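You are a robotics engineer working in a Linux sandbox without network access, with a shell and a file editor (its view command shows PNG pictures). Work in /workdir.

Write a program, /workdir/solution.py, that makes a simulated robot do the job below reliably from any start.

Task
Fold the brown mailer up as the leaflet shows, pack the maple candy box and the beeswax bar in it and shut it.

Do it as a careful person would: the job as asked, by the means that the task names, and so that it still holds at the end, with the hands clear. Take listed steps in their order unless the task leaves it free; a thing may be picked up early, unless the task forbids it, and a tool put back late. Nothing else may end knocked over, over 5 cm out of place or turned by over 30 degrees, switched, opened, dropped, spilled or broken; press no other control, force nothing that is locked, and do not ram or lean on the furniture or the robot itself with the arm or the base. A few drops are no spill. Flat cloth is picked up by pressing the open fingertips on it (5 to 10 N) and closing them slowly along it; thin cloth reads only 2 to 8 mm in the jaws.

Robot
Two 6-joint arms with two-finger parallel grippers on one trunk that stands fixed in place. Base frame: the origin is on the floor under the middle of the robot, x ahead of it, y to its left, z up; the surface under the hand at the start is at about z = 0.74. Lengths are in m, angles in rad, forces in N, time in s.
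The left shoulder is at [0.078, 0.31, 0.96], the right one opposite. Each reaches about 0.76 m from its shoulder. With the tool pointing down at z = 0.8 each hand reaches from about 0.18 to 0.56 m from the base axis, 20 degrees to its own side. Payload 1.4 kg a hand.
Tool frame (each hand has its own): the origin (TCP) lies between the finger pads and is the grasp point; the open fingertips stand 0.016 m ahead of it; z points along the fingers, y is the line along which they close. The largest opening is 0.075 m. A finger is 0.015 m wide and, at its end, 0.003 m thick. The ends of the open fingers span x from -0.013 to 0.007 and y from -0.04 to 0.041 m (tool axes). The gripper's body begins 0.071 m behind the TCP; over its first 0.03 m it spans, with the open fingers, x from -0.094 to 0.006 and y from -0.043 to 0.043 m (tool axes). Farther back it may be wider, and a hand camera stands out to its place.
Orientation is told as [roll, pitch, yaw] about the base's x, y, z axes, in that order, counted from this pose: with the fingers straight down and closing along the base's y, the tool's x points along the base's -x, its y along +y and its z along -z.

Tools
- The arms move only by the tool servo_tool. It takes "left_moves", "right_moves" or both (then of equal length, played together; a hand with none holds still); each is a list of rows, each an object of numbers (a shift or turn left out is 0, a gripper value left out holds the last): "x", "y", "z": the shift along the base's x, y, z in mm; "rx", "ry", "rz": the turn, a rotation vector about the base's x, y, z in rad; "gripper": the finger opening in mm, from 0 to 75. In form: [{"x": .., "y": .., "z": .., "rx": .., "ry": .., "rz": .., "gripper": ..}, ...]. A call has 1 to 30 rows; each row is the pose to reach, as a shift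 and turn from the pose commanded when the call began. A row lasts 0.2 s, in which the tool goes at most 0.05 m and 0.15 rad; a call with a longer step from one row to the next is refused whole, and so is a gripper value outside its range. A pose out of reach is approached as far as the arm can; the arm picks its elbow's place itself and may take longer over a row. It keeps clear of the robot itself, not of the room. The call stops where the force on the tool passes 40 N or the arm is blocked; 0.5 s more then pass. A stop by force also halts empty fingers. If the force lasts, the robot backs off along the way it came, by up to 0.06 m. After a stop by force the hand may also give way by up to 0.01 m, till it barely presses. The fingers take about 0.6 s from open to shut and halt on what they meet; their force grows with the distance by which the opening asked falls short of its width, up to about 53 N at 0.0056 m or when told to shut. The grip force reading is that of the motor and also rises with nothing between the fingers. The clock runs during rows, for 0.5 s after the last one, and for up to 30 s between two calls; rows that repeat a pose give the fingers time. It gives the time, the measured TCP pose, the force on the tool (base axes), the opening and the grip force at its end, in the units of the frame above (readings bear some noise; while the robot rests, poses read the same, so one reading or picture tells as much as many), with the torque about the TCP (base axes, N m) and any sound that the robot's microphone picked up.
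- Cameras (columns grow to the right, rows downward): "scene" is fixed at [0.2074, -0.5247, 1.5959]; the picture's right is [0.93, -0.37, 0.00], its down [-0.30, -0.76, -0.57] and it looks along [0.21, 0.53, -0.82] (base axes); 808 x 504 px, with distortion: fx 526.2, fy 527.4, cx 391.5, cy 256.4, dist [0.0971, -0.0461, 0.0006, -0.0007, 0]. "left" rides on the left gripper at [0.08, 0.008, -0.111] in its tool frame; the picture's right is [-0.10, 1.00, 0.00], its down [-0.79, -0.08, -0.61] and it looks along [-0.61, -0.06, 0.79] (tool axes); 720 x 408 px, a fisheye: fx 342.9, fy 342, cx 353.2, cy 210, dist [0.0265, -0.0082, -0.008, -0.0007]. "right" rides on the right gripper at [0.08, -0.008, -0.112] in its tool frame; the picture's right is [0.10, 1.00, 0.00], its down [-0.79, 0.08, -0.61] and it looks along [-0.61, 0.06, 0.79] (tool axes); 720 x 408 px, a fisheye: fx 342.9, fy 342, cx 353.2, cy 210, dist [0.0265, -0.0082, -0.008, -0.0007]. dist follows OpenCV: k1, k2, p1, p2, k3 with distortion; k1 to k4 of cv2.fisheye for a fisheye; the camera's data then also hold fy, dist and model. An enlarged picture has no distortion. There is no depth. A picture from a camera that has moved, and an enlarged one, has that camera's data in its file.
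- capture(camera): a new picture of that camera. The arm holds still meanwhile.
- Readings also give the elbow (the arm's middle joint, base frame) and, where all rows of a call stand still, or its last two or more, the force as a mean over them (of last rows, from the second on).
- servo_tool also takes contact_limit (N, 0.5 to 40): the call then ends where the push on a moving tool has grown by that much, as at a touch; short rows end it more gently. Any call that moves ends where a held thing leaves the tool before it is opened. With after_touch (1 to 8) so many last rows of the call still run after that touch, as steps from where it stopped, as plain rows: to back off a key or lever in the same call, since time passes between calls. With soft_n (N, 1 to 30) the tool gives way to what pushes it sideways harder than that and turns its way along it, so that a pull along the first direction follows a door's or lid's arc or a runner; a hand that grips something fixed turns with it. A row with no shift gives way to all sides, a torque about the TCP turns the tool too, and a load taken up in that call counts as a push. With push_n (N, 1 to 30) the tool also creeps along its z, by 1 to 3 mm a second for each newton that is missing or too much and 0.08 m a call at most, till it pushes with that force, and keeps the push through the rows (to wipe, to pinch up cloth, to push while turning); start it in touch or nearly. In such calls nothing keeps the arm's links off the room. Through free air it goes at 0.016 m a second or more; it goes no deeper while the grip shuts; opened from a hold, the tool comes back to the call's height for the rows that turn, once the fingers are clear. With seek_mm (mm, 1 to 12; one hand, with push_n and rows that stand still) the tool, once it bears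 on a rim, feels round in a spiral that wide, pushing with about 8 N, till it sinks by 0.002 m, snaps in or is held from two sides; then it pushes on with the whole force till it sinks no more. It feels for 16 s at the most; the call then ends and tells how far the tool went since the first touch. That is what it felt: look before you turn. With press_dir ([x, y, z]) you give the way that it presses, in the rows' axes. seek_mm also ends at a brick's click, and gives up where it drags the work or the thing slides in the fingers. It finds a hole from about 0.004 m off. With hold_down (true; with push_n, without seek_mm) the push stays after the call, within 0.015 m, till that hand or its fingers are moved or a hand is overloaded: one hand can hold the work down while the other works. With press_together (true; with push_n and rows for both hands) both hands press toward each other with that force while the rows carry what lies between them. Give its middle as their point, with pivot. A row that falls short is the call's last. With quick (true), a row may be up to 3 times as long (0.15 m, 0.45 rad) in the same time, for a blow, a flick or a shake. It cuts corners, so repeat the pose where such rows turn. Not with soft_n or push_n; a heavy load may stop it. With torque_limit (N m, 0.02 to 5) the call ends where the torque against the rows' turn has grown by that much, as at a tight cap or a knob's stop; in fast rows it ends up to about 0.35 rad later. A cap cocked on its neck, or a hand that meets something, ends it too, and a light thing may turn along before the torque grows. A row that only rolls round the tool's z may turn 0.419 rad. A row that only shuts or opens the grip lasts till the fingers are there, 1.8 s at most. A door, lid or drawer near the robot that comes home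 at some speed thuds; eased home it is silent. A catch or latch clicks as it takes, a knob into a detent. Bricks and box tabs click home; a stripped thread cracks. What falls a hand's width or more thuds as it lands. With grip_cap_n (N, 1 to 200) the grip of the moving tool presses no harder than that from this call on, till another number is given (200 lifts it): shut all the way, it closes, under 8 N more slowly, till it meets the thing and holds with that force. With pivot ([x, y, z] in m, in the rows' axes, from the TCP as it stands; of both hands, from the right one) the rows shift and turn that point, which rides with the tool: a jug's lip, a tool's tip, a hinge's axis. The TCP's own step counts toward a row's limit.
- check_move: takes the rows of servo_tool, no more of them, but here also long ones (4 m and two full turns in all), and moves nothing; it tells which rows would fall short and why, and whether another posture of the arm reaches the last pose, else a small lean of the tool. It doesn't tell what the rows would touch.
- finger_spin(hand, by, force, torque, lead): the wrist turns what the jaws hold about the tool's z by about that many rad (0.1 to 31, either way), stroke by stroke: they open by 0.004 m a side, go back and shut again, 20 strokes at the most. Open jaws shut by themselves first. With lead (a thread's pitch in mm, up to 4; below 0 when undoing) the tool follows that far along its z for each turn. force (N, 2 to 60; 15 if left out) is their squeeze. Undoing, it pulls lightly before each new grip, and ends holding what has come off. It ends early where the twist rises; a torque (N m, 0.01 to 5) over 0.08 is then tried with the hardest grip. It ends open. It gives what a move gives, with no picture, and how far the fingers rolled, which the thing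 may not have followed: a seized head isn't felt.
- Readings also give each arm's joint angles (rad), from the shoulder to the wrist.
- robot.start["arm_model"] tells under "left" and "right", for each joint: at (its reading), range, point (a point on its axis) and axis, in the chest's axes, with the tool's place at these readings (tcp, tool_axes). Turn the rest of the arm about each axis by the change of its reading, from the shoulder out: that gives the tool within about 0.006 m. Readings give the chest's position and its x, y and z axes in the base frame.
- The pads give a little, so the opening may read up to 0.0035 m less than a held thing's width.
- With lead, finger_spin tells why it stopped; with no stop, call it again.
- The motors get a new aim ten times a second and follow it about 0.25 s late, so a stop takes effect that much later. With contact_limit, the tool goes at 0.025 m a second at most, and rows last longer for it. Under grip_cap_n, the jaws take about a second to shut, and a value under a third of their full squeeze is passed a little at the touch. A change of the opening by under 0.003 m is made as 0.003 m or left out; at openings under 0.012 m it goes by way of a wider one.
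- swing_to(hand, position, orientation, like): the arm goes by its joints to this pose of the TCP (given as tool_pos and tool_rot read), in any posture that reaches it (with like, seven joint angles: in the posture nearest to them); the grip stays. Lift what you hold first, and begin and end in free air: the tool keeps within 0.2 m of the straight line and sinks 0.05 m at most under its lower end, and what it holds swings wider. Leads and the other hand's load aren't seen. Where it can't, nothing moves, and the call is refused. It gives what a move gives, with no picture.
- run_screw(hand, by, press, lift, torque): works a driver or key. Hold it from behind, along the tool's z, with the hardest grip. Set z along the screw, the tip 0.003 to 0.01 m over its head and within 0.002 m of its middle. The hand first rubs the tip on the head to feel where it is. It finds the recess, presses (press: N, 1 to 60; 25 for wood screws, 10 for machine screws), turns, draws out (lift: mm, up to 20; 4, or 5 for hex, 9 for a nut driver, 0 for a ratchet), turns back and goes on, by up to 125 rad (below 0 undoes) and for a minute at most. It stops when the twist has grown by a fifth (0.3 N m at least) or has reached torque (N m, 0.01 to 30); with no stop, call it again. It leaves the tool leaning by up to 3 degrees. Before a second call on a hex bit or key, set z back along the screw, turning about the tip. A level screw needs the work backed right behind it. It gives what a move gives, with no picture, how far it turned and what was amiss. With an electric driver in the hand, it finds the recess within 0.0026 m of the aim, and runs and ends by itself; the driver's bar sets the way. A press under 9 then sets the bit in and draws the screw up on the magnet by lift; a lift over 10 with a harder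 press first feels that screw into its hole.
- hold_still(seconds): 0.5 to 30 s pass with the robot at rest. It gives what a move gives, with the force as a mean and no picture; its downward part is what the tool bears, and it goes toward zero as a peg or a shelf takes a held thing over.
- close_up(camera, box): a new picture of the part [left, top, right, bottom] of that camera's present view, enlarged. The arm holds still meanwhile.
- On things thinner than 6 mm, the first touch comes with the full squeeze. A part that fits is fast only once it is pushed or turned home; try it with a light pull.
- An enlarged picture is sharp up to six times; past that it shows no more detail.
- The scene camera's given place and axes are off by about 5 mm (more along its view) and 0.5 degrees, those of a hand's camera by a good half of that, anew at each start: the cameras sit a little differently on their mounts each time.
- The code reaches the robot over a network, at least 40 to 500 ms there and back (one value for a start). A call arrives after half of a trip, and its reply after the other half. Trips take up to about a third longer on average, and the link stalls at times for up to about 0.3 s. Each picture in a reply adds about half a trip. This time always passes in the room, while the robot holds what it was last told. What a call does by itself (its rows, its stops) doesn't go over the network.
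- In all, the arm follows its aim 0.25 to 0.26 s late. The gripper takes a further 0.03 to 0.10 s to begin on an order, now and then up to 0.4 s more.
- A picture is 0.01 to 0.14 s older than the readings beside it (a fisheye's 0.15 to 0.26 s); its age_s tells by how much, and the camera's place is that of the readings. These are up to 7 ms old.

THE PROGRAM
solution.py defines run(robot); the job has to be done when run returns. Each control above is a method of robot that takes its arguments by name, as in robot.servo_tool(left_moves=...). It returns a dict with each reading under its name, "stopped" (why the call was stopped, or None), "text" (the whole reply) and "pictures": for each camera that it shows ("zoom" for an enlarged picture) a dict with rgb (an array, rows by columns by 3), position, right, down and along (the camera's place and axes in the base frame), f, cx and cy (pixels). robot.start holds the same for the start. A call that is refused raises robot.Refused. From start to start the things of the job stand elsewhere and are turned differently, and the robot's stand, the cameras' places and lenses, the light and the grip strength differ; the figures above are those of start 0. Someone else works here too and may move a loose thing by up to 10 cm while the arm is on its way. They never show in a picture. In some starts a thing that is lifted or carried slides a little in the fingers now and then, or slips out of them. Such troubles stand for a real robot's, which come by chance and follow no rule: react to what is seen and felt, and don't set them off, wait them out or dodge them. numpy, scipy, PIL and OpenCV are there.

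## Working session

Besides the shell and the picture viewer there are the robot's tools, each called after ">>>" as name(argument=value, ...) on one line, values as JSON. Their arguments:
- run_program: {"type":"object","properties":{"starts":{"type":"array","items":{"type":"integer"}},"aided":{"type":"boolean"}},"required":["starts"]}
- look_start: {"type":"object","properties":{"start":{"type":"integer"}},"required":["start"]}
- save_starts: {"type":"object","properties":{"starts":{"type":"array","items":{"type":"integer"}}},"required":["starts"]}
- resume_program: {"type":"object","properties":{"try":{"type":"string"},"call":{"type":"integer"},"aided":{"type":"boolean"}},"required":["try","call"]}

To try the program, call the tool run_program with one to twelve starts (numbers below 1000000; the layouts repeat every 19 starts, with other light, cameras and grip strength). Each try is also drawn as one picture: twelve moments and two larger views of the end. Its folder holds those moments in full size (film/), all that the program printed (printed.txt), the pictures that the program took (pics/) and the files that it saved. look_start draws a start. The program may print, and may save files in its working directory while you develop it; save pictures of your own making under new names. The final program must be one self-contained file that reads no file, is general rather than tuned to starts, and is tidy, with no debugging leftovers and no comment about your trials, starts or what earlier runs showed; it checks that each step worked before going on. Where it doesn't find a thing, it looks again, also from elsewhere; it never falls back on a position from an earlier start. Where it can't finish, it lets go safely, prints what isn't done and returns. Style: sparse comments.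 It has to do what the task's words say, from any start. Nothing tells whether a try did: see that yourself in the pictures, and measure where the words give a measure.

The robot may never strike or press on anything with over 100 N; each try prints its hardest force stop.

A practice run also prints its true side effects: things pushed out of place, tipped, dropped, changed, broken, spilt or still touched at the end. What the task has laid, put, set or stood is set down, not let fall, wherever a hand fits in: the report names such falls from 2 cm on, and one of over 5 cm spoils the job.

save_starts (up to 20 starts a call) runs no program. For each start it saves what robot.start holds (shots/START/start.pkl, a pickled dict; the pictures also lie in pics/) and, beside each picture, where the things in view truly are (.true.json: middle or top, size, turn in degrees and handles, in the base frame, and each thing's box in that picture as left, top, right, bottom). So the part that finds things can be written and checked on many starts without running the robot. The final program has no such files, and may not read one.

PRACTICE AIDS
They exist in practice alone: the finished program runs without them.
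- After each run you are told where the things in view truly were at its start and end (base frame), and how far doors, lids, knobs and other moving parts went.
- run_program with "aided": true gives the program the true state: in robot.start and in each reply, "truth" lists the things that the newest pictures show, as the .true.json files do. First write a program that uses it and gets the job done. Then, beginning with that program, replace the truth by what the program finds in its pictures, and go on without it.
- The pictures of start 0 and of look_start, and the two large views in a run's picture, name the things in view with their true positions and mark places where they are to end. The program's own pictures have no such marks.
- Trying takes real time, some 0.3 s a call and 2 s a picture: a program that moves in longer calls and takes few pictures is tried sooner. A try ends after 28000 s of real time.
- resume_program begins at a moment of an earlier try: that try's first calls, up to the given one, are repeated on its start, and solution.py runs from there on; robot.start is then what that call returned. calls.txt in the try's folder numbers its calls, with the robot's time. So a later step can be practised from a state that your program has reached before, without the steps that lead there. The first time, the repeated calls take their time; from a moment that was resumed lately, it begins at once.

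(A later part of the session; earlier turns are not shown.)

```bash
cd /workdir && cat src/d_job.py
```

```text
# ---------------------------------------------------------------- knowing the table and getting about

SURVEY = [(330, 200, 200, 0, 0, 45), (305, 140, 190, 10, -15, 0), (400, 250, 170, 0, 10, 100),
          (450, 150, 90, 25, 15, 80), (340, 300, 110, 0, -5, 75), (290, 150, 75, 30, -15, 50),
          (330, 90, 90, 55, -10, 10), (350, 100, 130, 35, -10, -25), (400, 80, 70, 45, 10, 60),
          (310, 130, 70, 30, 0, 110), (380, 200, 70, 5, 10, 70), (350, 170, 150, 15, 0, 90)]
SEARCH = [(380, 330, 170, 0, 0, 0), (360, 250, 190, 0, 0, -45), (420, 400, 170, 0, 0, 60), (330, 330, 160, 0, -15, 0)]
ROOM = Place(0, 0, 0)


class Workplace(Hands):
    """The hands, and what is known of the table: m is the mailer, seen its last measure, hope what is to change."""

    def __init__(self, robot):
        super().__init__(robot)
        self.items = [Item('maple candy box', (92, 54, 18), (0, 8)), Item('beeswax bar', (86, 40, 17), (1.8, -2.7))]
        self.m = self.seen = self.far = None
        self.hope, self.bare = {}, np.zeros(GRID.shape[:2], bool)

    def at(self, arm, u, v, z, out=0, near=0, spin=0, yaw=0, roll=0, gap=0, finger=0, force=(0, 0, 0), pace=30,
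           back=0, m=None, panel='base'):
        """An aim in the mailer's frame, or riding on one of its panels, with v counted toward the arm's own side.

        The hand leans out to that side and near to the robot; finger picks the pad that goes to the point."""
        (axes, origin), side = (m or self.m).frames()[panel], arm.side
        R = axes @ Ry(-roll) @ Rz(yaw * side) @ Rx(-out * side) @ Ry(-near) @ Rz(-spin * side) @ DOWN
        return Aim(origin + axes @ [u, v * side, z] - R[:, 1] * side * finger * gap / 2, R, gap,
                   axes @ (np.array(force) * [1, side, 1]), pace, back)

    def where(self, arm, finger=0):
        return self.m.local(arm.p + arm.R[:, 1] * arm.side * finger * arm.gap / 2) * [1, arm.side, 1]

    def route(self, arm, goal, obstacles, load=0):
        """The shortest of some detours that keeps clear of the obstacles and within reach."""
        def state(aim):
            balls = arm.balls(aim)
            x, _, z, radius = balls.T
            return balls[:, :3], np.array([room_between(np.r_[balls, [[*aim.p, load]]], obstacles), arm.room(aim) - 5,
                                           (z - radius).min() - TABLE + 8,
                                           (self.far + 0.25 * (z - TABLE) - x - radius).min()])

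        start = arm.aim.shifted()
        ends = [state(start), state(goal)]

        @functools.cache
        def cost(a, b):
            steps, total = a.steps_to(b, 25, 0.15), 0
            for t in np.linspace(0, 1, int(steps) + 2)[1:]:
                points, rooms = state(a.toward(b, t))
                wanted = np.min([end_rooms + 0.2 * norm(points - end).max() for end, end_rooms in ends], 0)
                total += (np.maximum(np.minimum(wanted, 28) - rooms, 0) ** 2).sum() / 25
            return total + steps

        def detours(aim):
            back, out = -aim.R[:, 2], np.array([0, arm.side, 0])
            return [aim] + [aim.shifted(by, pace=28) for by in (
                back * 45, back * 100, UP * 45, UP * 95, UP * 45 + out * 70, UP * 20 + out * 150)]

        best, way = np.inf, None
        for least, a, b in sorted(((cost(start, a) + a.steps_to(b, 25, 0.15) + cost(b, goal), a, b) for a, b in
                                   itertools.product(detours(start), detours(goal))), key=lambda row: row[0]):
            if least < best and cost(start, a) + cost(a, b) + cost(b, goal) < best:
                best, way = cost(start, a) + cost(a, b) + cost(b, goal), [start, a, b.shifted(pace=28), goal]
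                bad = best - least  #D
        if bad > 25: print(f'   route {arm.name} bad {bad:.0f}', ends[0][1], ends[1][1])  #D
        return way

    def travel(self, goals, load=None, **options):
        """Takes the arms to their goals through free air."""
        things = [self.m.balls()] + [item.balls() for item in self.items if item.place and item is not load]
        paths = {}
        for arm, goal in goals.items():
            other = self.other(arm)
            obstacles = np.concatenate([*things, other.balls(goals.get(other, other.aim))])
            paths[arm] = self.route(arm, goal.shifted(pace=22), obstacles, 45 if load else 0)
        self.move(paths, carrying=bool(load), **options)

    def lift(self, arm, by=25):
        self.go(arm, arm.aim.shifted(), arm.aim.shifted(UP * by, pace=15))

    def let_go(self):
        """Eases off wherever the hands have got to, opens them and draws them back."""
        def ease(arm):
            return [arm.aim.shifted(), arm.aim.shifted(gap=min(75, arm.gap + 12))]

        def withdraw(arm):
            ways = [arm.aim.shifted(UP * up - arm.aim.R[:, 2] * back, pace=15)
                    for back, up in ((70, 15), (40, 40), (0, 50), (0, 0))]
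            return [max(ways, key=lambda aim: min(25, arm.room(aim)))]

        for path, arms, cap in ((ease, self.arms, 10), (withdraw, self.arms[:1], 200), (withdraw, self.arms[1:], 200)):
            for arm in arms:
                arm.take_over(arm.sent)
            with contextlib.suppress(Trouble):
                self.move({arm: path(arm) for arm in arms}, rest=2, grip_cap_n=cap)

    def view(self, arm):
        reply = self.call('capture', camera=arm.name)
        view = View(reply['pictures'][arm.name], arm.camera(arm.motors, arm.torque, arm.trim))
        view.arms = np.concatenate([arm_balls(each.side, each.q, each.gap) for each in self.arms])
        dev_view(self, arm, view)  #D
        return view

    def calibrate(self):
        """Finds the flat blank, and both arms' trims from pictures of it."""
        self.move({arm: [self.at(arm, 300, 400, 200, gap=75, m=ROOM)] for arm in self.arms}, rest=1)
        scene = View(self.call('capture', camera='scene')['pictures']['scene'])
        self.m = fit(find_blank(scene), [scene], {'x': 30, 'y': 30, 'yaw': 10})[0]
        shots = []
        for number, posture in enumerate(SURVEY):
            middle = Place(0, 0.4 * self.m['y'] + (0, 70, -70)[number % 3], 0)
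            self.move({arm: [self.at(arm, *posture, gap=75, m=middle)] for arm in self.arms}, rest=2)
            for arm in self.arms:
                view = self.view(arm)
                if fit(self.m, [view], {}, (25, 5), (50, 40, 30, 30, 20, 14, 10, 6, 3, 3))[1] > 150:
                    shots.append((arm, arm.motors, arm.torque, self.m.local(view.p), self.m.R.T @ view.R))

        def unpack(x):
            trims = dict(zip(self.arms, USUAL_TRIM + x[3:].reshape(2, -1) * TRIM_SPREAD))
            return trims, self.m.changed({k: self.m[k] + d for k, d in zip(('x', 'y', 'yaw'), x[:3] * [6, 6, 0.4])})

        def misses(x):
            trims, m = unpack(x)
            rows = [x]
            for arm, motors, torque, p_seen, R_seen in shots:
                p, R = arm.camera(motors, torque, trims[arm])
                rows += [(m.local(p + R[:, 2] * 150) - p_seen - R_seen[:, 2] * 150) / 0.7,
                         np.degrees(turn_of(m.R.T @ R @ R_seen.T)) / 0.12]
            return np.concatenate(rows)

        solution = least_squares(misses, np.zeros(3 + 2 * len(USUAL_TRIM)), loss='soft_l1', f_scale=2, ftol=1e-3)
        print('cal', len(shots), np.sqrt(np.mean(solution.fun ** 2)).round(2), np.abs(solution.fun).mean().round(2))  #D
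        check(len(shots) >= 16 and np.abs(solution.fun).mean() < 1.5, 'the pictures of the blank disagree')
        trims, self.m = unpack(solution.x)
        self.seen = self.m
        for arm in self.arms:
            arm.trim = trims[arm]
            arm.read(self.reply)
            arm.take_over(arm.sent)
        gauge(self)  #D

    def survey(self):
        """Maps the bare table and finds the items."""
        errors = {item: 3.5 for item in self.items}
        for number, posture in enumerate([(350, 110, 150, 0, 10, 0)] + SEARCH):
            if number > 1 and max(errors.values()) < 3:
                break
            self.move({arm: [self.at(arm, *posture, gap=75, m=ROOM)] for arm in self.arms}, rest=2)
            for view in map(self.view, self.arms):
                self.bare |= sample(view.warmth, view.pixels(GRID)) < -0.1
                for item in self.items:
                    error, place = find_item(item, view)
                    if error < errors[item]:
                        errors[item], item.place = error, place
        bare = cv2.morphologyEx(self.bare.astype(np.uint8), cv2.MORPH_OPEN, np.ones((3, 3)))
        for thing in [self.m] + [item for item in self.items if item.place]:
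            cells = cv2.convexHull(np.int32((thing.balls()[:, :3] - GRID[0, 0])[:, 1::-1] / CELL))
            cv2.fillConvexPoly(bare, cells, 1)
        self.bare = cv2.morphologyEx(bare, cv2.MORPH_CLOSE, np.ones((11, 11))) > 0
        ahead = (GRID[..., 0] > 500) & (np.abs(GRID[..., 1] + 50) < 100)
        self.far = GRID[ahead & ~self.bare][:, 0].min(initial=900)
        print('far', self.far, [round(e, 1) for e in errors.values()]); cv2.imwrite('bare.png', self.bare * np.uint8(255))  #D

    def look(self):
        """Measures the mailer anew from both sides, and returns the views from above."""
        hope, self.hope = self.hope, {}
        self.m = self.seen.changed(hope)
        for aside in (0, 30, -25):
            over, views = Place(np.clip(self.m['x'] + 60 * cos(self.m['back']), 370, 470) + abs(aside),
                                np.clip(self.m['y'] + aside, -120, 120), np.clip(self.m['yaw'], -10, 10)), []
            for posture in ((-42, 130, 275, 9, 18, 90), (10, 190, 140, 33, 0, 90)):
                self.travel({arm: self.at(arm, *posture, gap=75, m=over) for arm in self.arms}, rest=2)
                views += map(self.view, self.arms)
            kept = [keep(view) for view in views]  #D
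            self.m, misfit = measure(self.seen, hope, views, self.bare)
            for side in filter(self.m.rolled, (LEFT, RIGHT)):
                self.m = self.m.changed(rolled_wall(side))
            dev_look(self, kept, hope, misfit)  #D
            if misfit < 5000:
                self.seen = self.m
                return views[:2]
        raise Trouble('the mailer has no shape that can be made out')

    def bring(self, x, y, yaw):
        """Slides the mailer to where both hands can work on it."""
        goal = {'x': x, 'y': y, 'yaw': yaw}
        for _ in range(5):
            if np.hypot(x - self.m['x'], y - self.m['y']) < 14 and abs(yaw - self.m['yaw']) < 5:
                return
            self.hope = goal
            (self.tow if self.m['front'] > 65 else self.drag)(goal)
            say(self, 'moved')  #D
            self.look()
        raise Trouble('the mailer would not slide into place')

    def drag(self, goal):
        """Slides the blank with a fingertip on either side."""
        flat = int(self.m['back'] < 10)
        spots = [(0, 140), (35, 140)] + [(80, 115), (180, 112)] * flat
        places, paths, down = [self.m.toward(goal, t) for t in np.linspace(0, 1, 5)], {}, -9 * UP
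        for arm in self.arms:
            way = max(([self.at(arm, u, v, 4 + spin / 30, out=out, spin=spin, yaw=-m.yaw * arm.side, m=m) for m in places]
                       for u, v in spots for out, spin in [(30, 0), (30, 45)] * flat + [(42, 90)]),
                      key=lambda way: min(45, arm.room(way[0]), arm.room(way[0].toward(way[-1], 1.25))))
            shift = way[-1].p - way[0].p
            ahead = shift / norm(shift)
            way = [aim.shifted((shift / 4 + ahead * 4) * t, force=down + 5 * ahead, pace=10)
                   for aim, t in zip(way, np.linspace(-0.5, 0.5, 5))]
            paths[arm] = [way[0].shifted(UP * 12), way[0].shifted(pace=4), way[0].shifted(force=down), *way[1:],
                          way[-1].shifted(force=down), way[-1].shifted(), way[-1].shifted(UP * 30)]
        self.travel({arm: path[0].shifted(UP * 15) for arm, path in paths.items()})
        self.move(paths)

    def on_front(self, arm, angle, gap=0, height=33, force=0, m=None):
        return self.at(arm, -54 - height * cos(angle), 45, 1.4 + height * sin(angle), out=35, spin=90,
                       roll=90 - angle, gap=gap, force=(0, 0, -force), pace=12, m=m)

    def take_front(self, arm):
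        angle = self.m['front']
        self.travel({arm: self.on_front(arm, angle, 44, 88)})
        self.go(arm, self.on_front(arm, angle, 44), self.on_front(arm, angle), rest=3)
        say(self, 'take front', arm)  #D
        check(arm.has_card(), 'the fingers missed the front wall')

    def leave_front(self, arm, m=None):
        self.go(arm, self.on_front(arm, 88, m=m), self.on_front(arm, 88, 36, m=m), self.on_front(arm, 88, 36, 88, m=m))

    def tow(self, goal):
        """Slides the box by its front wall."""
        arm = self.left if self.m['y'] > 0 else self.right
        self.stand_by(self.other(arm))
        self.take_front(arm)
        self.go(arm, *[self.on_front(arm, 88, m=self.m.toward(goal, t)) for t in np.linspace(0, 1, 4)], rest=2)
        self.leave_front(arm, self.m.changed(goal))

    def stand_by(self, arm):
        self.travel({arm: self.at(arm, -10, 210, 110, out=25, spin=80, gap=75)})

    def press(self, arm, u, v, force, yaw=0, gap=70, out=40):
        """Holds a flat panel down."""
        aim = self.at(arm, u, v, 5, out=out, spin=90, yaw=yaw, gap=gap, pace=4)
        self.travel({arm: aim.shifted(UP * 25)})
        self.go(arm, aim.shifted(UP * 12, pace=12), aim, aim.shifted(force=-UP * force))
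        say(self, 'hold', arm)  #D
```

```bash
cd /workdir && cat src/e_job.py dev/harness.py
```

```text
# ---------------------------------------------------------------- the job

class Job(Workplace):
    """The steps. Card springs back to about 0.6 of the angle that it was held at, so most folds go far past square."""

    def on_wing(self, arm, angles, gap=0, depth=30, out=90, near=-20, pace=15):
        """The fingers on both faces of the lid's wing, with the hinges at these angles."""
        return self.at(arm, 178, 77 + depth, 1.4, out=out, near=near, gap=gap, pace=pace,
                       m=self.m.changed(angles), panel=('wing', arm.side))

    def take_wing(self, arm, angle, near=-20):
        """Pinches the wing and turns it to the angle."""
        wing = 'wing', arm.side
        out = 90 - angle + self.m[wing]
        self.travel({arm: self.on_wing(arm, {}, 60, 80, out, near)})
        self.go(arm, self.on_wing(arm, {}, 60, 30, out, near), self.on_wing(arm, {wing: angle}, near=near), rest=3)
        say(self, 'take wing', arm)  #D
        check(arm.has_card(), 'the fingers missed the wing')

    def lift_wing(self, attempt):
        """Lifts the edge of the right wing off the table, so that it serves as a handle."""
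        arm, push = self.right, 7 + 1.5 * (attempt % 3)

        def aim(v, z, force=(0, 0, 0), pace=4):
            return self.at(arm, 181, v, z, out=10, gap=60, finger=1, force=force, pace=pace)

        def arc(angle, inward, up=0.5):
            return aim(77 + 54 * cos(angle), 54 * sin(angle), pace=8, force=(
                0, -inward * cos(0.75 * angle) - up * sin(angle), up * cos(angle) - inward * sin(0.75 * angle)))

        self.hope = {('wing', RIGHT): 25}
        self.travel({arm: aim(145, 25)})
        self.press(self.left, 178, 30, 22, yaw=20)
        self.go(arm, aim(141, 0, (0, 0, -1)), aim(126, 0, (0, 0, -1)), aim(131, 0, (0, -push, -1)))
        say(self, 'touch', arm, 1)  #D
        self.go(arm, *[arc(angle, push) for angle in range(8, 66, 8)], rest=5)
        say(self, 'lift', arm, 1)  #D
        self.go(arm, arc(32, push, 0), arc(32, 0, 0), aim(146, 45, pace=15))
        self.lift(self.left)
        self.look()

    def fold_back(self, attempt):
        """Folds the back wall by the right wing."""
        arm, holder, wing = self.right, self.left, ('wing', RIGHT)

        def lean(back):
            return np.interp(back, [0, 30, 70, 100, 130], [52, 45, 15, -8, -15])

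        def aim(back, gap=0, lid=None, depth=30, down=0, effort=1, rest=0, pace=12):
            lid = lid or np.interp(back, [0, 70, 100], [0, 70, 90])
            m = self.m.changed({'back': back, 'lid': lid - back, wing: lean(back)})
            bend = back - lid
            push = effort * (0.080 * min(back / 2, back - rest) + 0.072 * np.clip(bend - 0.4 * rest, 0, max(17, bend / 2)))
            if back < 90:
                force = -push * sin(back), 0, push * cos(back)
            else:
                down = min(down, push / max(-cos(back), 1e-3))
                force = -(push + down * cos(back)) / sin(back), 0, -down
            return self.at(arm, *m.point(wing, 178, 77 + depth, 1.4, RIGHT), out=90 - lean(back), near=-20, roll=lid,
                           gap=gap, force=force, pace=pace, m=m)

        if self.m['back'] < 20:
            self.bring(np.clip(self.far - 302, 290, 325), 10, -17)
            retry(lambda: self.m[wing] > 14, self.lift_wing, 5, self.recover)
            under = [self.at(arm, 178, v, z, out=out, near=-20, gap=50, finger=1, pace=10)
                     for v, z, out in ((150, 25, 30), (140, 7, 35), (110, 12, 38))]
            self.travel({arm: under[0]})
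            self.press(holder, -25, 38, 25, yaw=6, gap=56, out=46)
            self.go(arm, *under, aim(0, 14), aim(0), rest=3)
            say(self, 'pinch', arm)  #D
            check(arm.has_card(), 'the fingers missed the wing')
        else:
            self.stand_by(arm)
            self.press(holder, -25, 38, 25, yaw=6, gap=56, out=46)
            self.take_wing(arm, lean(self.m['back'] + self.m['lid']))
        self.hope = {'back': 78, 'lid': -26, wing: -2}
        self.go(arm, *[aim(back) for back in range(10, 121, 10) if back > self.m['back']], aim(120, down=10))
        say(self, 'down', arm)  #D
        self.go(holder, holder.aim.shifted(), self.at(holder, -30, 200, 60, out=40, spin=90, yaw=10))
        self.go(arm, aim(130, down=12, pace=8), aim(140, down=14, pace=8), aim(148, down=14, pace=8), rest=2)
        for down in (17, 20, 23, 26):
            if self.where(arm)[2] > 96:
                self.go(arm, aim(152, down=down, effort=down / 14), rest=2)
        self.go(arm, aim(150, down=14))
        self.wait(8)
        say(self, 'held', arm)  #D
        self.go(arm, *[aim(back, down=6, rest=85) for back in (140, 130, 120)], aim(110, lid=80, effort=0),
                aim(95, lid=65, effort=0))
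        self.go(arm, aim(95, 40, lid=65, effort=0), aim(95, 40, lid=65, depth=85, effort=0))
        self.look()

    def tip_forward(self, attempt):
        """Starts the front crease: holds the front wall flat and tips the rest up over it."""
        arm, holder, wing = self.right, self.left, ('wing', RIGHT)
        self.bring(385, 0, 0)

        def aim(tilt):
            angles = {'back': self.m['back'] + 5 + min(tilt / 2, 10), 'lid': self.m['lid'] - 0.4 * tilt, wing: 35}
            return self.on_wing(arm, angles).turned(self.m.world([-54, 0, 1.4]), turn(-self.m.R[:, 1] * np.radians(tilt)))

        self.stand_by(arm)
        self.press(holder, -78, 30, 15 + 4 * attempt, out=48, gap=20, yaw=22)
        self.take_wing(arm, 35)
        self.hope = {'front': 26, wing: 9, 'x': self.m['x'] + 15}
        self.go(arm, *map(aim, range(10, 56, 5)), rest=15)
        say(self, 'up', arm)  #D
        self.go(arm, *map(aim, (45, 35, 25)))
        self.go(holder, holder.aim.shifted(), holder.aim.shifted(self.m.R @ [0, 50, 60]))
        self.go(arm, *map(aim, (15, 5, 0)), self.on_wing(arm, {}, 60, 30, 55), self.on_wing(arm, {}, 60, 90, 55))
        self.look()

    def fold_front(self, attempt):
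        arm, holder = self.right, self.left
        retry(lambda: self.m['front'] > 16, self.tip_forward, 3, self.recover)

        def aim(angle, radius=50, push=None, rest=self.m['front']):
            push = 0.1 * np.clip(angle - rest, 0, angle / 2) if push is None else push
            return self.at(arm, -54 - radius * cos(angle) - 4 * sin(angle), 45, 1.4 + radius * sin(angle) - 2 * cos(angle),
                           out=35, spin=90, roll=np.interp(angle, [30, 90, 140], [3, 15, 0]), pace=8,
                           force=Ry(angle) @ [0.15 * push, 0, push], m=self.m.changed({'front': angle}))

        first, self.hope = self.m['front'] - 16, {'front': 85}
        self.stand_by(arm)
        self.press(holder, 20, 60, 26, out=35, gap=10, yaw=10)
        self.travel({arm: aim(first + 12, 75, 0)})
        self.go(arm, aim(first, 66, 0))
        say(self, 'low', arm)  #D
        self.go(arm, *[aim(angle) for angle in range(20, 131, 10) if angle > first],
                aim(140, push=9), aim(146, push=16 + 3 * attempt))
        self.wait(9)
        say(self, 'held', arm)  #D
        self.go(arm, *[aim(angle, rest=88) for angle in range(140, 60, -10)], aim(70, 95, 0))
        self.lift(holder)
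        self.look()

    def fold_ear(self, arm, wall, top):
        """Pushes an ear round with a fingertip."""
        ear, way = (wall + ' ear', arm.side), 1 if wall == 'back' else -1

        def aim(angle, radius=38, rest=self.m[ear], pace=9):
            push = 0.87 * np.clip(angle - rest, 0, max(13, angle / 2)) / radius
            if wall == 'back':
                point = 71, 85 + radius, 1.4 - np.interp(angle, [0, 90, 145], [8, 5, 7])
                lean = {'out': 56, 'yaw': np.interp(angle, [0, 60, 145], [12, 14, 36])}
            else:
                point = -70, 85 + radius, -3.6
                lean = {'out': 45, 'spin': np.interp(angle, [50, 120], [108, 65])}
            return self.at(arm, *self.m.changed({ear: angle}).point(ear, *point, arm.side), pace=pace,
                           m=self.m.changed({ear: max(angle, rest)}),  #D
                           force=(-way * push * cos(angle), -push * sin(angle), 0), **lean)

        start = self.m[ear]
        self.travel({arm: aim(start - 14, 68)})
        self.go(arm, aim(start - 18, pace=15), *map(aim, np.arange(top, start, -10)[::-1]))
        self.wait(6)
        say(self, 'held ' + wall, arm)  #D
        self.go(arm, *[aim(angle, rest=92) for angle in np.arange(top - 10, 60, -10)], aim(60, 62, rest=92))
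        self.m = self.m.changed({ear: 92})

    def fold_ears(self, arm, attempt):
        self.bring(382, 0, 0)
        self.hope = {('back ear', arm.side): 92, ('front ear', arm.side): 92}
        self.press(self.other(arm), 0, 150, 24, out=35)
        for wall in ('back', 'front'):
            if not self.ear_in(wall, arm.side):
                self.fold_ear(arm, wall, (158 if wall == 'back' else 152) + 8 * attempt)
        self.lift(self.other(arm))
        self.look()

    def ear_in(self, wall, side):
        return self.m[wall + ' ear', side] > 80

    def stand_lid(self, attempt):
        """Brings the back wall and the lid upright, and bends the right wing out of the side wall's way."""
        arm, holder, wing = self.right, self.left, ('wing', RIGHT)

        def aim(back, lid, near, gap=0, depth=30):
            angles = {'back': back, 'lid': lid, wing: np.interp(back + lid, [30, 92, 106], [38, -6, -26])}
            return self.on_wing(arm, angles, gap, depth, near=near)

        self.bring(382, 0, 0)
        self.hope = {'back': 86, 'lid': 1, wing: -5}
        self.press(holder, -8, 147, 24, out=45, gap=60)
        self.take_wing(arm, np.interp(self.m['back'] + self.m['lid'], [30, 90], [38, 15]), -14)
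        self.go(arm, *[aim(*angles, -14) for angles in np.linspace([self.m['back'], self.m['lid']], [80, -10], 4)],
                aim(80, -10, -14, 14), aim(80, -10, -14, 14), aim(80, -10, -38, 14), aim(80, -10, -38), rest=3)
        say(self, 'regrip', arm)  #D
        self.go(arm, *[aim(*angles, -38) for angles in np.linspace([80, -10], [96 + 5 * attempt, 14], 6)])
        self.wait(5)
        say(self, 'forward', arm)  #D
        self.go(arm, aim(89, 1, -38), aim(89, 1, -38, 50), aim(89, 1, -38, 50, 80))
        self.lift(holder)
        self.look()

    def roll_side(self, arm, attempt):
        """Stands a side wall up, rolls it over the ears and presses its tabs home."""
        holder, side = self.other(arm), arm.side
        outer, top, inner = (('outer', side), ('top', side), ('inner', side))

        def scoop(v, z, yaw=20, pace=12):
            return self.at(arm, -8, v, z, out=52, yaw=yaw, pace=pace)

        def curl(wall, fold, gap=None, out=None, grip=None, depth=38, near=44, push=0, force=(0, 0, 0), pace=10):
            """The inboard finger on the inner wall; with grip, the outboard one that far up the outer wall."""
            share = np.interp(fold, [0, 24, 102, 155], [0, 12, 80, 80])
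            m = self.m.changed({outer: wall, top: share, inner: fold - share})
            u = np.interp(near, [10, 44], [-8, 30])
            point = m.point(inner, u, 158.2 + depth, 0, side)
            if grip:
                across = m.point(outer, u, 88.3 + grip, 0, side) - point
                gap, out = norm(across), np.degrees(np.arctan2(-across[2], across[1]))
            return self.at(arm, *point, out=out, near=near, gap=gap, finger=-1, m=m, pace=pace,
                           force=force + Rx(wall + fold) @ [0, 0, push])

        def squeeze(z, gap, out, pace=30):
            return self.at(arm, 30, 90, z, near=44, out=out, gap=gap, finger=1, pace=pace,
                           force=(0, -1, -1.5 if gap > 25 else 0))

        def palm(z, down=0, gap=0, pace=5):
            return self.at(arm, 30, 85, z, near=44, gap=gap, force=(0, 0, -down), pace=pace, back=85)

        self.bring(384, 0, 0)
        self.clicks, self.hope = 0, rolled_wall(side) | {'front': 89, 'back': 89}
        self.travel({arm: scoop(240, 40)})
        for each in self.arms:
            self.settle(each)
        self.take_front(holder)
        tipped = self.on_front(holder, 88, force=1.5).turned(self.m.world([0, -88 * side, 0]),
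                                                             turn(self.m.R[:, 0] * np.radians(7) * side))
        self.go(holder, self.on_front(holder, 88), tipped, rest=2)
        self.go(arm, scoop(240, 25), scoop(235, 11, pace=6), scoop(198, 11, 15))
        self.move({arm: [curl(15, 10, 0, 55, near=10)], holder: [self.on_front(holder, 86)]})
        self.go(holder, self.on_front(holder, 86, force=18), rest=2)
        say(self, 'set', holder)  #D
        self.go(arm, *[curl(wall, 11, gap, 50, near=near, push=1.2, force=(0.6, 0, 0))
                       for wall, gap, near in ((30, 10, 18), (45, 40, 26), (60, 72, 34), (75, 72, 42), (90, 72, 44))])
        say(self, 'up', arm, -1)  #D
        self.go(arm, *[curl(90, fold, 72, 45, push=2.8) for fold in (25, 40, 55, 70)],
                curl(90, 85, 72, 40, push=2.8, force=(0, -0.5, 0)),
                curl(90, 102, 68, 35, depth=42, push=2.8, force=(0, -1, 0)))
        say(self, '102', arm, -1)  #D
        self.go(arm, curl(90, 118, grip=24, depth=46, force=(0, -1, -2.5), pace=6),
                curl(90, 135, grip=20, depth=50, force=(0, -1, -2), pace=6), squeeze(14, 40, 4, pace=5),
                squeeze(14, 34, 0), squeeze(14, 28, 0), squeeze(15, 22, 0), squeeze(16, 16, 3), squeeze(16, 10, 6),
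                squeeze(16, 10, 6).shifted(gap=0), rest=4)
        say(self, 'squeezed', arm, -1)  #D
        if arm.gap < 13:
            self.go(arm, palm(14), grip_cap_n=6, rest=1)
            self.go(arm, palm(12, 10), palm(12, 20), palm(12, 27), rest=2)
            say(self, 'palm', arm)  #D
        self.go(arm, palm(14), palm(14, gap=30), palm(85, gap=30, pace=15), grip_cap_n=200)
        self.leave_front(holder)
        self.look()
        for force in (17, 25):
            if self.m.rolled(side) and self.clicks < 2:
                self.hold_wall(arm, force)
                self.lift(arm, 15)

    def on_item(self, arm, place, z, gap=75, near=0, out=0, pace=30):
        return self.at(arm, -6, 0, z, near=near, out=out, gap=gap, pace=pace, m=place)

    def search(self, item):
        """Looks the table over till it sees the item whole."""
        for posture in SEARCH:
            self.travel({arm: self.at(arm, *posture, gap=75, m=ROOM) for arm in self.arms}, rest=2)
            error, place = min((find_item(item, self.view(arm)) for arm in self.arms), key=lambda found: found[0])
            if error < 3.5:
                item.place = place
                return
        raise Trouble(f'the {item.name} is not to be seen')

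    def grips(self, item, nears):
        """The ways to grip the item, best first."""
        def merit(grip):
            arm, place, near, out = grip
            aim = self.on_item(arm, place, 4, near=near, out=out)
            room = min(arm.room(aim), arm.room(aim.shifted(UP * 45)), room_between(arm.balls(aim)[16:], self.m.balls()) + 10)
< truncated lines 280-410 >
...nudge(item)
                self.look_in(item)

    def bend_wings(self, attempt):
        """Turns both wings inward as far as the hands can follow."""
        def aim(arm, angle=None, gap=0, off=0):
            wing = 'wing', arm.side
            return self.at(arm, 180 + off * sin(50), 110 + off * cos(50), 1.4, out=90, near=-50, gap=gap, pace=20,
                           m=self.m.changed({wing: angle or self.m[wing]}), panel=wing)

        self.bring(382, 0, 0)
        self.hope = {('wing', LEFT): 48, ('wing', RIGHT): 48}
        self.travel({arm: aim(arm, gap=50, off=55) for arm in self.arms})
        self.move({arm: [aim(arm, gap=50), aim(arm)] for arm in self.arms}, rest=3)
        say(self, 'pinch', self.left)  #D
        check(all(arm.has_card() for arm in self.arms), 'the fingers missed a wing')
        self.move({arm: [aim(arm, angle) for angle in range(15, 86, 10)] for arm in self.arms})
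        self.wait(7)
        self.move({arm: [aim(arm, 70), aim(arm, 55), aim(arm, 52, 30), aim(arm, 52, 30, 65)] for arm in self.arms})
        self.look()

    def hold_wall(self, arm, force=15):
        """Holds the box down by the top of a side wall."""
        aim = self.at(arm, -28, 82, 70, out=55, spin=90, gap=20, pace=4)
        self.travel({arm: self.at(arm, -28, 100, 95, out=55, spin=90, gap=20)})
        self.go(arm, aim.shifted(UP * 8, pace=10), aim, aim.shifted(force=-force * UP))
        say(self, 'hold', arm)  #D

    def crease_wing(self, arm, attempt):
        """Squeezes a wing nearly flat on the lid, so that it springs back to square."""
        def aim(v, gap, behind, push=0, pace=10):
            return self.at(arm, 178, v, -behind, out=90, near=-22, gap=gap, finger=1, force=(0, -push, 0),
                           panel='lid', pace=pace)

        self.hope = {('wing', arm.side): 90}
        self.hold_wall(self.other(arm))
        self.travel({arm: aim(140, 34, 7)})
        self.go(arm, aim(102, 34, 7), aim(78, 42, 5, 2), aim(55, 42, 2, 3), aim(40, 36, 0, 2), aim(34, 32, 0, 1.5),
                aim(34, 25 - 5 * attempt, 0, 1), rest=3)
        self.wait(7)
        say(self, 'held', arm)  #D
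        self.go(arm, aim(36, 44, 4), aim(70, 68, 4, pace=20), aim(130, 68, 4, pace=25))
        self.lift(self.other(arm), 15)
        self.look()

    def fold_tuck(self, attempt):
        """Folds the tuck flap, leaning the lid back so that the hand can follow."""
        arm, holder = self.right, self.left

        def aim(tuck, lid=None, gap=0, off=0, push=0):
            m = self.m.changed({'tuck': tuck, 'lid': lid or min(self.m['lid'], 72 - tuck)})
            return self.at(arm, 252 + off * sin(50), 15 + off * cos(50), 1.4, out=90, near=-50, gap=gap, m=m,
                           panel='tuck').shifted(force=self.m.R[:, 0] * push, pace=20)

        start, self.hope = self.m['tuck'], {'tuck': 57, 'lid': 4}
        self.hold_wall(holder)
        self.travel({arm: aim(start, gap=50, off=60)})
        self.go(arm, aim(start, gap=50), aim(start), rest=3)
        say(self, 'pinch', arm)  #D
        check(arm.has_card(), 'the fingers missed the tuck flap')
        self.go(arm, *[aim(tuck, push=2) for tuck in range(15, 106, 10) if tuck > start])
        self.wait(7)
        say(self, 'held', arm)  #D
        self.go(arm, *[aim(tuck, 72 - tuck) for tuck in range(100, 49, -10)], rest=8)
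        self.go(arm, aim(60, 10), aim(60, 10, 30), aim(60, 10, 30, 60))
        self.lift(holder, 15)
        self.look()

    def shut_lid(self, attempt):
        """Bears the lid down with a finger on it and one on the tuck flap, which it steers in behind the front wall."""
        arm = self.right

        def pads(lid, tuck):
            m = self.m.changed({'back': 90, 'lid': lid, 'tuck': tuck})
            return m.point('tuck', 270, 0, 0, arm.side), m.point('lid', 172, 0, 0, arm.side)

        def astride(lid, tuck, down, backward=0):
            front, rear = pads(lid, tuck)
            roll, gap = min(15, np.degrees(np.arctan2(front[2] - rear[2], rear[0] - front[0]))), min(72, norm(front - rear))
            return self.at(arm, *front + Ry(roll) @ [gap / 2, 0, 0], out=45, spin=90, roll=-roll, gap=gap,
                           m=self.m.changed({'back': 90, 'lid': lid, 'tuck': tuck}),  #D
                           force=(backward, 0, -down), pace=8)

        def on_lid(lid, down, roll=0, gap=75):
            return self.at(arm, *pads(lid, 0)[1] - Ry(roll) @ [gap / 2, 0, 0], out=45, spin=90, roll=-roll, gap=gap,
                           m=self.m.changed({'back': 90, 'lid': lid, 'tuck': 95}),  #D
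                           force=(0, 0, -down), pace=6)

        self.bring(380, 0, 0)
        self.hope = {'lid': 91, 'tuck': 89}
        self.stand_by(self.left)
        first = astride(self.m['lid'], self.m['tuck'], 0)
        self.travel({arm: first.shifted(UP * 28)})
        self.go(arm, first, astride(18, 72, 1.5), astride(30, 92, 1.5, 0.5), astride(36, 108, 2, 0.9),
                astride(40, 122, 2, 1), astride(42, 128, 2, 1), rest=1)
        say(self, '42 128', arm)  #D
        self.go(arm, astride(52, 124, 2.5, 0.6), astride(62, 121, 3.5), astride(69, 119, 4), rest=1)
        say(self, '69 119', arm)  #D
        self.go(arm, on_lid(72, 6, -18, 54), on_lid(77, 8, -4, 60), on_lid(80, 8), on_lid(90, 8), rest=3)
        self.wait(8)
        say(self, 'held', arm)  #D
        self.lift(arm, 60)
        self.look()

    def steps(self):
        """Each step's name, whether it is done, and what does it."""
        def step(name, done, action, *subject):
            return name, functools.partial(done, *subject), functools.partial(action, *subject)

        def ears_in(arm):
            return self.ear_in('back', arm.side) and self.ear_in('front', arm.side)

        return [
            step('find the mailer', lambda: self.far, lambda attempt: (self.calibrate(), self.survey())),
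            *[step(f'set the {item.name} aside', self.parked, self.park, item) for item in self.items],
            step('fold the back wall up', lambda: self.m['back'] > 68, self.fold_back),
            step('fold the front wall up', lambda: self.m['front'] > 76, self.fold_front),
            *[step(f'fold the {arm.name} ears in', ears_in, self.fold_ears, arm) for arm in self.arms[::-1]],
            step('stand the lid up', lambda: self.m['back'] > 82 and self.m['lid'] > -12, self.stand_lid),
            *[step(f'roll the {arm.name} wall', lambda arm: self.m.rolled(arm.side), self.roll_side, arm) for arm in self.arms],
            *[step(f'pack the {item.name}', self.packed, self.pack, item) for item in self.items],
            step('bend the wings', lambda: min(self.m['wing', LEFT], self.m['wing', RIGHT]) > 35, self.bend_wings),
            *[step(f'fold the {arm.name} wing', lambda arm: self.m['wing', arm.side] > 85, self.crease_wing, arm)
              for arm in self.arms],
            step('fold the tuck flap', lambda: self.m['tuck'] > 45, self.fold_tuck),
            step('shut the lid', lambda: self.m['lid'] > 83, self.shut_lid)]

    def recover(self):
        self.let_go()
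        for arm in self.arms:
            with contextlib.suppress(Trouble):
                self.settle(arm)
        if self.far:
            self.look()


def run(robot):
    job = Job(robot)
    steps = job.steps()
    try:
        while steps:
            retry(*steps[0][1:], 4, job.recover)
            del steps[0]
    except Trouble as trouble:
        job.let_go()
        print(f'Gave up: {trouble}. Not done:', ', '.join(step[0] for step in steps))

# ---- dev harness
import sys, zlib, pickle, time, base64, traceback
np.set_printoptions(precision=1, suppress=True, linewidth=220)
TN={'front':'front wall','back':'back wall','lid':'lid','tuck':'tuck flap'}
for _s,_n in ((1,'left'),(-1,'right')):
    for _k,_t in (('front ear','front ear'),('back ear','back ear'),('outer','outer wall'),('top','wall top'),('inner','inner wall'),('wing','lid wing')): TN[_k,_s]=_n+' '+_t
def short(k): return k if isinstance(k,str) else 'RL'[k[1]>0]+''.join(w[0] for w in k[0].split())
class Proxy:
    def __init__(s,robot,n0=0):
        s.r=robot; s.start=robot.start; s.Refused=robot.Refused; s.n=n0; s.T={}; s.seen={}; s.log=[]; s.note(robot.start); s.time=robot.start['time']
    def note(s,r):
        if 'truth' in r: s.seen={t['name']:t for t in r['truth']}; s.T.update(s.seen)
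    def __getattr__(s,name):
        def f(**kw):
            r=getattr(s.r,name)(**kw); s.n+=1; s.note(r); s.time=r.get('time',s.time)
            if name in ('servo_tool','hold_still','swing_to'):
                extra=[l for l in r['text'].split('\n') if not l.startswith(('time','left_','right_','chest','left joints','right joints','stops so'))]
                extra=[l for l in extra if 'held thing left' not in l]
                if extra: print('   !!',s.n,extra)
            s.log.append((s.n,name,{k:v for k,v in r.items() if k!='pictures'}))
            return r
        return f
def true_mailer(job):
    T=job.robot.T; m=T['brown mailer']; S=job.robot.seen
    M=Mailer(dict(x=m['centre'][0]*1000,y=m['centre'][1]*1000,yaw=m['yaw']+90) | {k:T['brown mailer '+n]['now'] for k,n in TN.items() if 'brown mailer '+n in T})
    seen=[k for k,n in TN.items() if 'brown mailer '+n in S]; un=list({PANELS[k][0] for k in seen}-set(seen)-{'base'})+([] if 'brown mailer' in S else ['x','y','yaw'])
    if un and seen:
        def res(z):
            F=M.changed(dict(zip(un,z))).frames(); r=[(z-[M[k] for k in un])*.02]
            for k in seen:
                R,t=F[k]; _,h,o,_=PANELS[k]; ax=R@[o[1],-o[0],0]; s=S['brown mailer '+TN[k]]
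                r+=[np.cross(np.array(s['pivot'])*1000-R@h-t,ax),np.cross(s['axis'],ax)*60]
            return np.concatenate(r)
        M=M.changed(dict(zip(un,least_squares(res,[M[k]+.01 for k in un],diff_step=None,method='lm').x)))
        for k in un:
            if k in TN and 'brown mailer '+TN[k] in T: T['brown mailer '+TN[k]]['now']=M[k]
    return M
def say(job,tag,arm=None,finger=0):
    T=job.robot.T; m=T.get('brown mailer'); s=f'{job.robot.n:3d} {job.robot.time:5.0f}s {tag:10s}'
    if arm:
        S=np.array([1,arm.side,1]); s+=f' {arm.name[0]} {job.m.local(arm.p+arm.R[:,1]*arm.side*finger*arm.gap/2)*S} e{(arm.p-arm.aim.p)@job.m.R*S} F{arm.force@job.m.R*S} g{arm.gap:.0f}'
    if m:
        t=true_mailer(job); s+=f" | {t['x']:.0f},{t['y']:.0f},{m['centre'][2]*1000-741:.0f},{t['yaw']:.0f}d,t{m['tilt']} "+' '.join(f"{short(k)}={t[k]:.0f}"+('' if 'brown mailer '+n in job.robot.seen else '?') for k,n in TN.items() if abs(t[k]-LASTSAID.get(k,0))>1.4 or ('MARK' in tag and abs(t[k])>1.5)); LASTSAID.update({k:t[k] for k in TN if abs(t[k]-LASTSAID.get(k,0))>1.4})
    print(s)
MARKS={}; LASTSAID={}; LOOKS=[]; DRY=False
def gauge(j):
    if j.robot.T:
        t=true_mailer(j); j.gauge=(t['x'],t['y'],j.m['x']-t['x'],j.m['y']-t['y'],j.m['yaw']-t['yaw']); print('gauge',np.array(j.gauge))
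def gauged(j,p):
    x0,y0,dx,dy,da=j.gauge; return Rz(da)@(p-[x0,y0,0])+[x0+dx,y0+dy,0]
def true_now(j):
    t=true_mailer(j); p=gauged(j,t.origin); return t.changed(dict(x=p[0],y=p[1],yaw=t['yaw']+j.gauge[4]))
def keep(v): return dict(lens={k:x for k,x in v.lens.items() if k!='rgb'},jpg=cv2.imencode('.jpg',v.lens['rgb'],[1,96,cv2.IMWRITE_JPEG_SAMPLING_FACTOR,0x111111])[1],p=v.p.copy(),R=v.R.copy(),arms=v.arms)
VIEWS=[]
def dev_view(j,arm,v):
    if sys._getframe(2).f_code.co_name not in ('look','calibrate') and j.robot.T:
        VIEWS.append(dict(keep(v),step=j.step,by=sys._getframe(2).f_code.co_name,side=arm.side,tool=(arm.p,arm.R,arm.gap),n=j.robot.n,m=j.m.values,items=true_items(j)))
def true_items(j): return {it.name:(gauged(j,np.array(j.robot.T[it.name]['centre'])*1000),j.robot.T[it.name],it.name in j.robot.seen) for it in j.items if it.name in j.robot.T}
def dev_look(j,kept,expected,misfit):
    t=true_now(j) if j.robot.T else j.m; LOOKS.append(dict(step=j.step,views=kept,before=j.seen.values,prior=j.seen.values,truth=t.values,expected=dict(expected),n=j.robot.n,items=true_items(j)))
    m=j.m; err=np.array([m[k]-t[k] for k in ('x','y','yaw')]); bad=' '.join(f"{short(k)} {t[k]:.0f}{m[k]-t[k]:+.0f}" for k in t.free_hinges() if abs(m[k]-t[k])>6.5)
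    print('   SAW' if bad or np.abs(err).max()>2.2 or misfit>3000 else '   saw',j.step,len(LOOKS)-1,misfit,err,bad)
def dev_item(j,item,error,near,out):
    t=j.robot.T.get(item.name); s=f'   item {item.name[:5]} err {error:.1f} near {near} out {out} at {item.place.origin[:2]}'
    if t: s+=f" off {(item.place.origin-gauged(j,np.array(t['centre'])*1000))[:2]} {(item.place.yaw-t['yaw']+90)%180-90:.0f}"
    print(s)
def dev_move(j,paths):
    for arm,aims in paths.items():
        o=j.other(arm); oa=paths.get(o,[o.aim])
        r=min((arm.room(a),i) for i,a in enumerate(aims)); b=min((room_between(arm.balls(a),o.balls(oa[min(i,len(oa)-1)])),i) for i,a in enumerate(aims))
        if r[0]<15 or b[0]<10: print(f'   tight {arm.name} room {r[0]:.0f}@{r[1]} arms {b[0]:.0f}@{b[1]}',inverse(arm.side,aims[r[1]].p,aims[r[1]].R)[0].round(2).tolist())
def plain(o):
    if isinstance(o,(Aim,Place,Arm,Item)): return ('@'+type(o).__name__,plain(o.__dict__))
    if isinstance(o,dict): return {k:plain(v) for k,v in o.items() if k not in ('rgb','robot','reply') and not (k in ('left','right') and isinstance(v,Arm))}
    if isinstance(o,list): return [plain(v) for v in o]
    return o
def unplain(o):
    if isinstance(o,tuple) and len(o)==2 and isinstance(o[0],str) and o[0][0]=='@':
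        x=object.__new__(globals()[o[0][1:]]); x.__dict__.update(unplain(o[1])); return x
    if isinstance(o,dict): return {k:unplain(v) for k,v in o.items()}
    if isinstance(o,list): return [unplain(v) for v in o]
    return o
def mark(job,name):
    MARKS[name]=(job.robot.n,zlib.compress(pickle.dumps((plain(job.__dict__),job.robot.T)))); say(job,'= '+name)
TAGS='cal parkC parkB back front earsR earsL stand rollL rollR packC packB wings wingL wingR tuck shut'.split()
def restored(robot):
    d,T=pickle.loads(zlib.decompress(base64.b64decode(RESUME[2]))); job=object.__new__(Job); job.clicks=0; job.hope={}; job.__dict__.update(unplain(d)); job.seen=job.m; job.robot=robot; robot.T={**T,**robot.T}; job.left,job.right=job.arms
    return job
def todo(job): return list(zip(TAGS,job.steps()))[TAGS.index(RESUME[0])+1 if RESUME else 0:TAGS.index(LAST)+1 if LAST else None]
def run(robot):
    t0=time.time(); job=restored(Proxy(robot,RESUME[1])) if RESUME else Job(Proxy(robot))
    try:
        for job.step,step in todo(job):
            retry(*step[1:],TRIES,job.recover); mark(job,job.step)
    except Exception as e:
        print('FAILED',job.step,e if isinstance(e,Trouble) else traceback.format_exc()[-700:]); say(job,'failed')
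    pickle.dump((MARKS,job.robot.log),open('log.pkl','wb')); pickle.dump(LOOKS,open('looks.pkl','wb')); pickle.dump(VIEWS,open('views.pkl','wb'))
    print('real',round(time.time()-t0)); print(' '*2500)
```

```bash
cd /workdir && sed -n 272,415p src/e_job.py
```

```text
        raise Trouble(f'the {item.name} is not to be seen')

    def grips(self, item, nears):
        """The ways to grip the item, best first."""
        def merit(grip):
            arm, place, near, out = grip
            aim = self.on_item(arm, place, 4, near=near, out=out)
            room = min(arm.room(aim), arm.room(aim.shifted(UP * 45)), room_between(arm.balls(aim)[16:], self.m.balls()) + 10)
            return min(room, 30) - abs(out) / 2 - abs(near - 15) / 20 + arm.side * place.origin[1] / 100

        grip = max(((arm, Place(*item.place.origin[:2], item.place.yaw + flip), near, out) for arm in self.arms
                    for flip in (0, 180) for near in nears for out in (0, -5, 5, -10, 10)), key=merit)
        check(merit(grip) > 3, f'the {item.name} is out of reach')
        return grip

    def pick(self, item, nears):
        """Takes the item up, once a look from just above shows it where it is expected."""
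        for _ in range(6):
            if not item.place:
                self.search(item)
            arm, place, near, out = self.grips(item, nears)
            self.travel({arm: self.on_item(arm, place, 45, near=near, out=out)}, rest=2)
            error, item.place = find_item(item, self.view(arm))
            dev_item(self, item, error, near, out)  #D
            if error > 3.5:
                item.place = None
                continue
            skew = (item.place.yaw - place.yaw + 90) % 180 - 90
            if norm(item.place.origin - place.origin) > 15 or abs(skew) > 10:
                continue
            place = Place(*item.place.origin[:2], place.yaw + skew)
            aim = self.on_item(arm, place, 5 + abs(out) / 3, near=near, out=out, pace=10)
            self.go(arm, aim.shifted(UP * 25, pace=12), aim, rest=1)
            self.go(arm, aim.shifted(gap=0), grip_cap_n=10, rest=5)
            say(self, 'grip', arm)  #D
            if arm.holds(item):
                self.go(arm, aim.shifted(UP * 18, gap=0, pace=9), carrying=True)
                return arm, near
            self.go(arm, aim, aim.shifted(UP * 45))
        raise Trouble(f'the {item.name} could not be gripped')

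    def park(self, item, attempt):
        self.set_aside(item, *self.pick(item, (0, 15, 30)))

    def set_aside(self, item, arm, near):
        """Sets the item down where it is out of the way and easy to take again."""
        blocked = ~self.bare | (norm(GRID - self.m.origin) < 225)
        for other in self.items:
            if other is not item and other.place:
                blocked |= norm(GRID - other.place.origin) < 55
        room = cv2.distanceTransform(np.uint8(~blocked), cv2.DIST_L2, 5) * CELL
        cost = norm(GRID[..., :2] - [460, 410 * arm.side]) + 5 * np.maximum(70 - room, 0)
        place = Place(*GRID.reshape(-1, 3)[cost.argmin(), :2], 0)
        self.travel({arm: self.on_item(arm, place, 24, 0, near)}, load=item)
        self.go(arm, self.on_item(arm, place, 4, 0, near, pace=5), carrying=True, rest=1)
        check(arm.holds(item), f'the {item.name} slipped')
        self.go(arm, self.on_item(arm, place, 4, 75, near), self.on_item(arm, place, 45, 75, near, pace=15))
        self.go(arm, arm.aim, grip_cap_n=200)
        item.place = place

    def parked(self, item):
        return item.place and abs(item.place.origin[1]) > 350 and item.place.yaw == 0

    def corners(self, item):
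        """The u and v of the item's corners."""
        return self.m.local(item.place.world(item.corners)).T[:2]

    def boxed(self, item):
        return item.place and (np.abs(self.corners(item).mean(1)) < [45, 72]).all()

    def berth(self, item):
        """Where across the box the item is to lie: the first one on the left."""
        return (49 - 0.35 * item.size[1]) * (LEFT if item is self.items[0] else RIGHT)

    def packed(self, item):
        """Whether it lies in its half of the box, clear of where the wings and the tuck flap come down."""
        if self.boxed(item):
            u, v = self.corners(item)
            return u.min() > -49 and np.abs(v).max() < 75 and (v * np.sign(self.berth(item))).min() > -7

    def look_in(self, item):
        error, place = min((find_item(item, view, CARD) for view in self.look()), key=lambda found: found[0])
        item.place = place  #D
        dev_item(self, item, error, *self.m.local(place.origin)[:2].round())  #D
        item.place = place if error < 6 else None

    def lay_in(self, item):
        """Lays the item in the box, leaning the hand inward so that the fingers clear the wall."""
        for each in self.arms:
            self.stand_by(each)
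        arm, near = self.pick(item, (30,))
        berth, width = self.berth(item) * arm.side, item.size[1]
        way = np.sign(berth)

        def aim(u, v, z, gap=0, pace=20):
            return self.at(arm, u, v, z, near=near, out=-7 * way, gap=gap, pace=pace)

        try:
            self.travel({arm: aim(-4, 200, 88)}, load=item)
            self.go(arm, aim(-4, berth - 9 * way, 88), carrying=True, rest=1)
            check(arm.holds(item), f'the {item.name} slipped')
            self.go(arm, aim(-2, berth - 2 * way, 25, pace=12), aim(0, berth, 11, pace=5), aim(4, berth, 9, pace=3),
                    carrying=True, rest=1)
        except Trouble:
            if arm.holds(item):
                arm.take_over(arm.sent)
                self.go(arm, arm.aim.shifted(UP * (88 - self.where(arm)[2]), pace=15), aim(-4, 200, 88), carrying=True)
                self.set_aside(item, arm, near)
            raise
        say(self, 'down', arm)  #D
        self.go(arm, aim(2, berth, 9, width + 7), rest=2)
        self.go(arm, aim(-4, berth - 3 * way, 30, width + 7, pace=10), aim(-4, berth - 10 * way, 88, width + 7, pace=15))
        self.go(arm, aim(-4, 170, 110, width + 7), grip_cap_n=200)

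    def nudge(self, item):
        """Slides an item that lies amiss in the box, with both fingertips on its top."""
        arm = self.left if self.berth(item) > 0 else self.right
        u, v = self.corners(item).mean(1)
        skew = (item.place.yaw - self.m.yaw + 90) % 180 - 90
        start, end = (self.at(arm, u, v * arm.side, CARD + item.size[2], near=33, yaw=yaw * arm.side, gap=24, pace=5)
                      for u, v, yaw in ((u, v, skew / 2), (10, self.berth(item), -skew / 2)))
        force = 3 * (end.p - start.p) / norm(end.p - start.p) - 6 * UP
        self.hold_wall(self.other(arm))
        self.travel({arm: start.shifted(UP * 70)})
        self.go(arm, start.shifted(UP * 10, pace=15), start, start.shifted(force=-6 * UP), start.shifted(force=force),
                end.shifted(force=force, pace=5), end, end.shifted(UP * 70, pace=15))
        self.lift(self.other(arm), 15)

    def pack(self, item, attempt):
        if attempt:
            self.look_in(item)
        if not self.boxed(item):
            if not self.parked(item):
                self.park(item, attempt)
            self.lay_in(item)
            self.look_in(item)
        for _ in range(2):
            if self.boxed(item) and not self.packed(item):
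                self.nudge(item)
                self.look_in(item)

    def bend_wings(self, attempt):
        """Turns both wings inward as far as the hands can follow."""
        def aim(arm, angle=None, gap=0, off=0):
```

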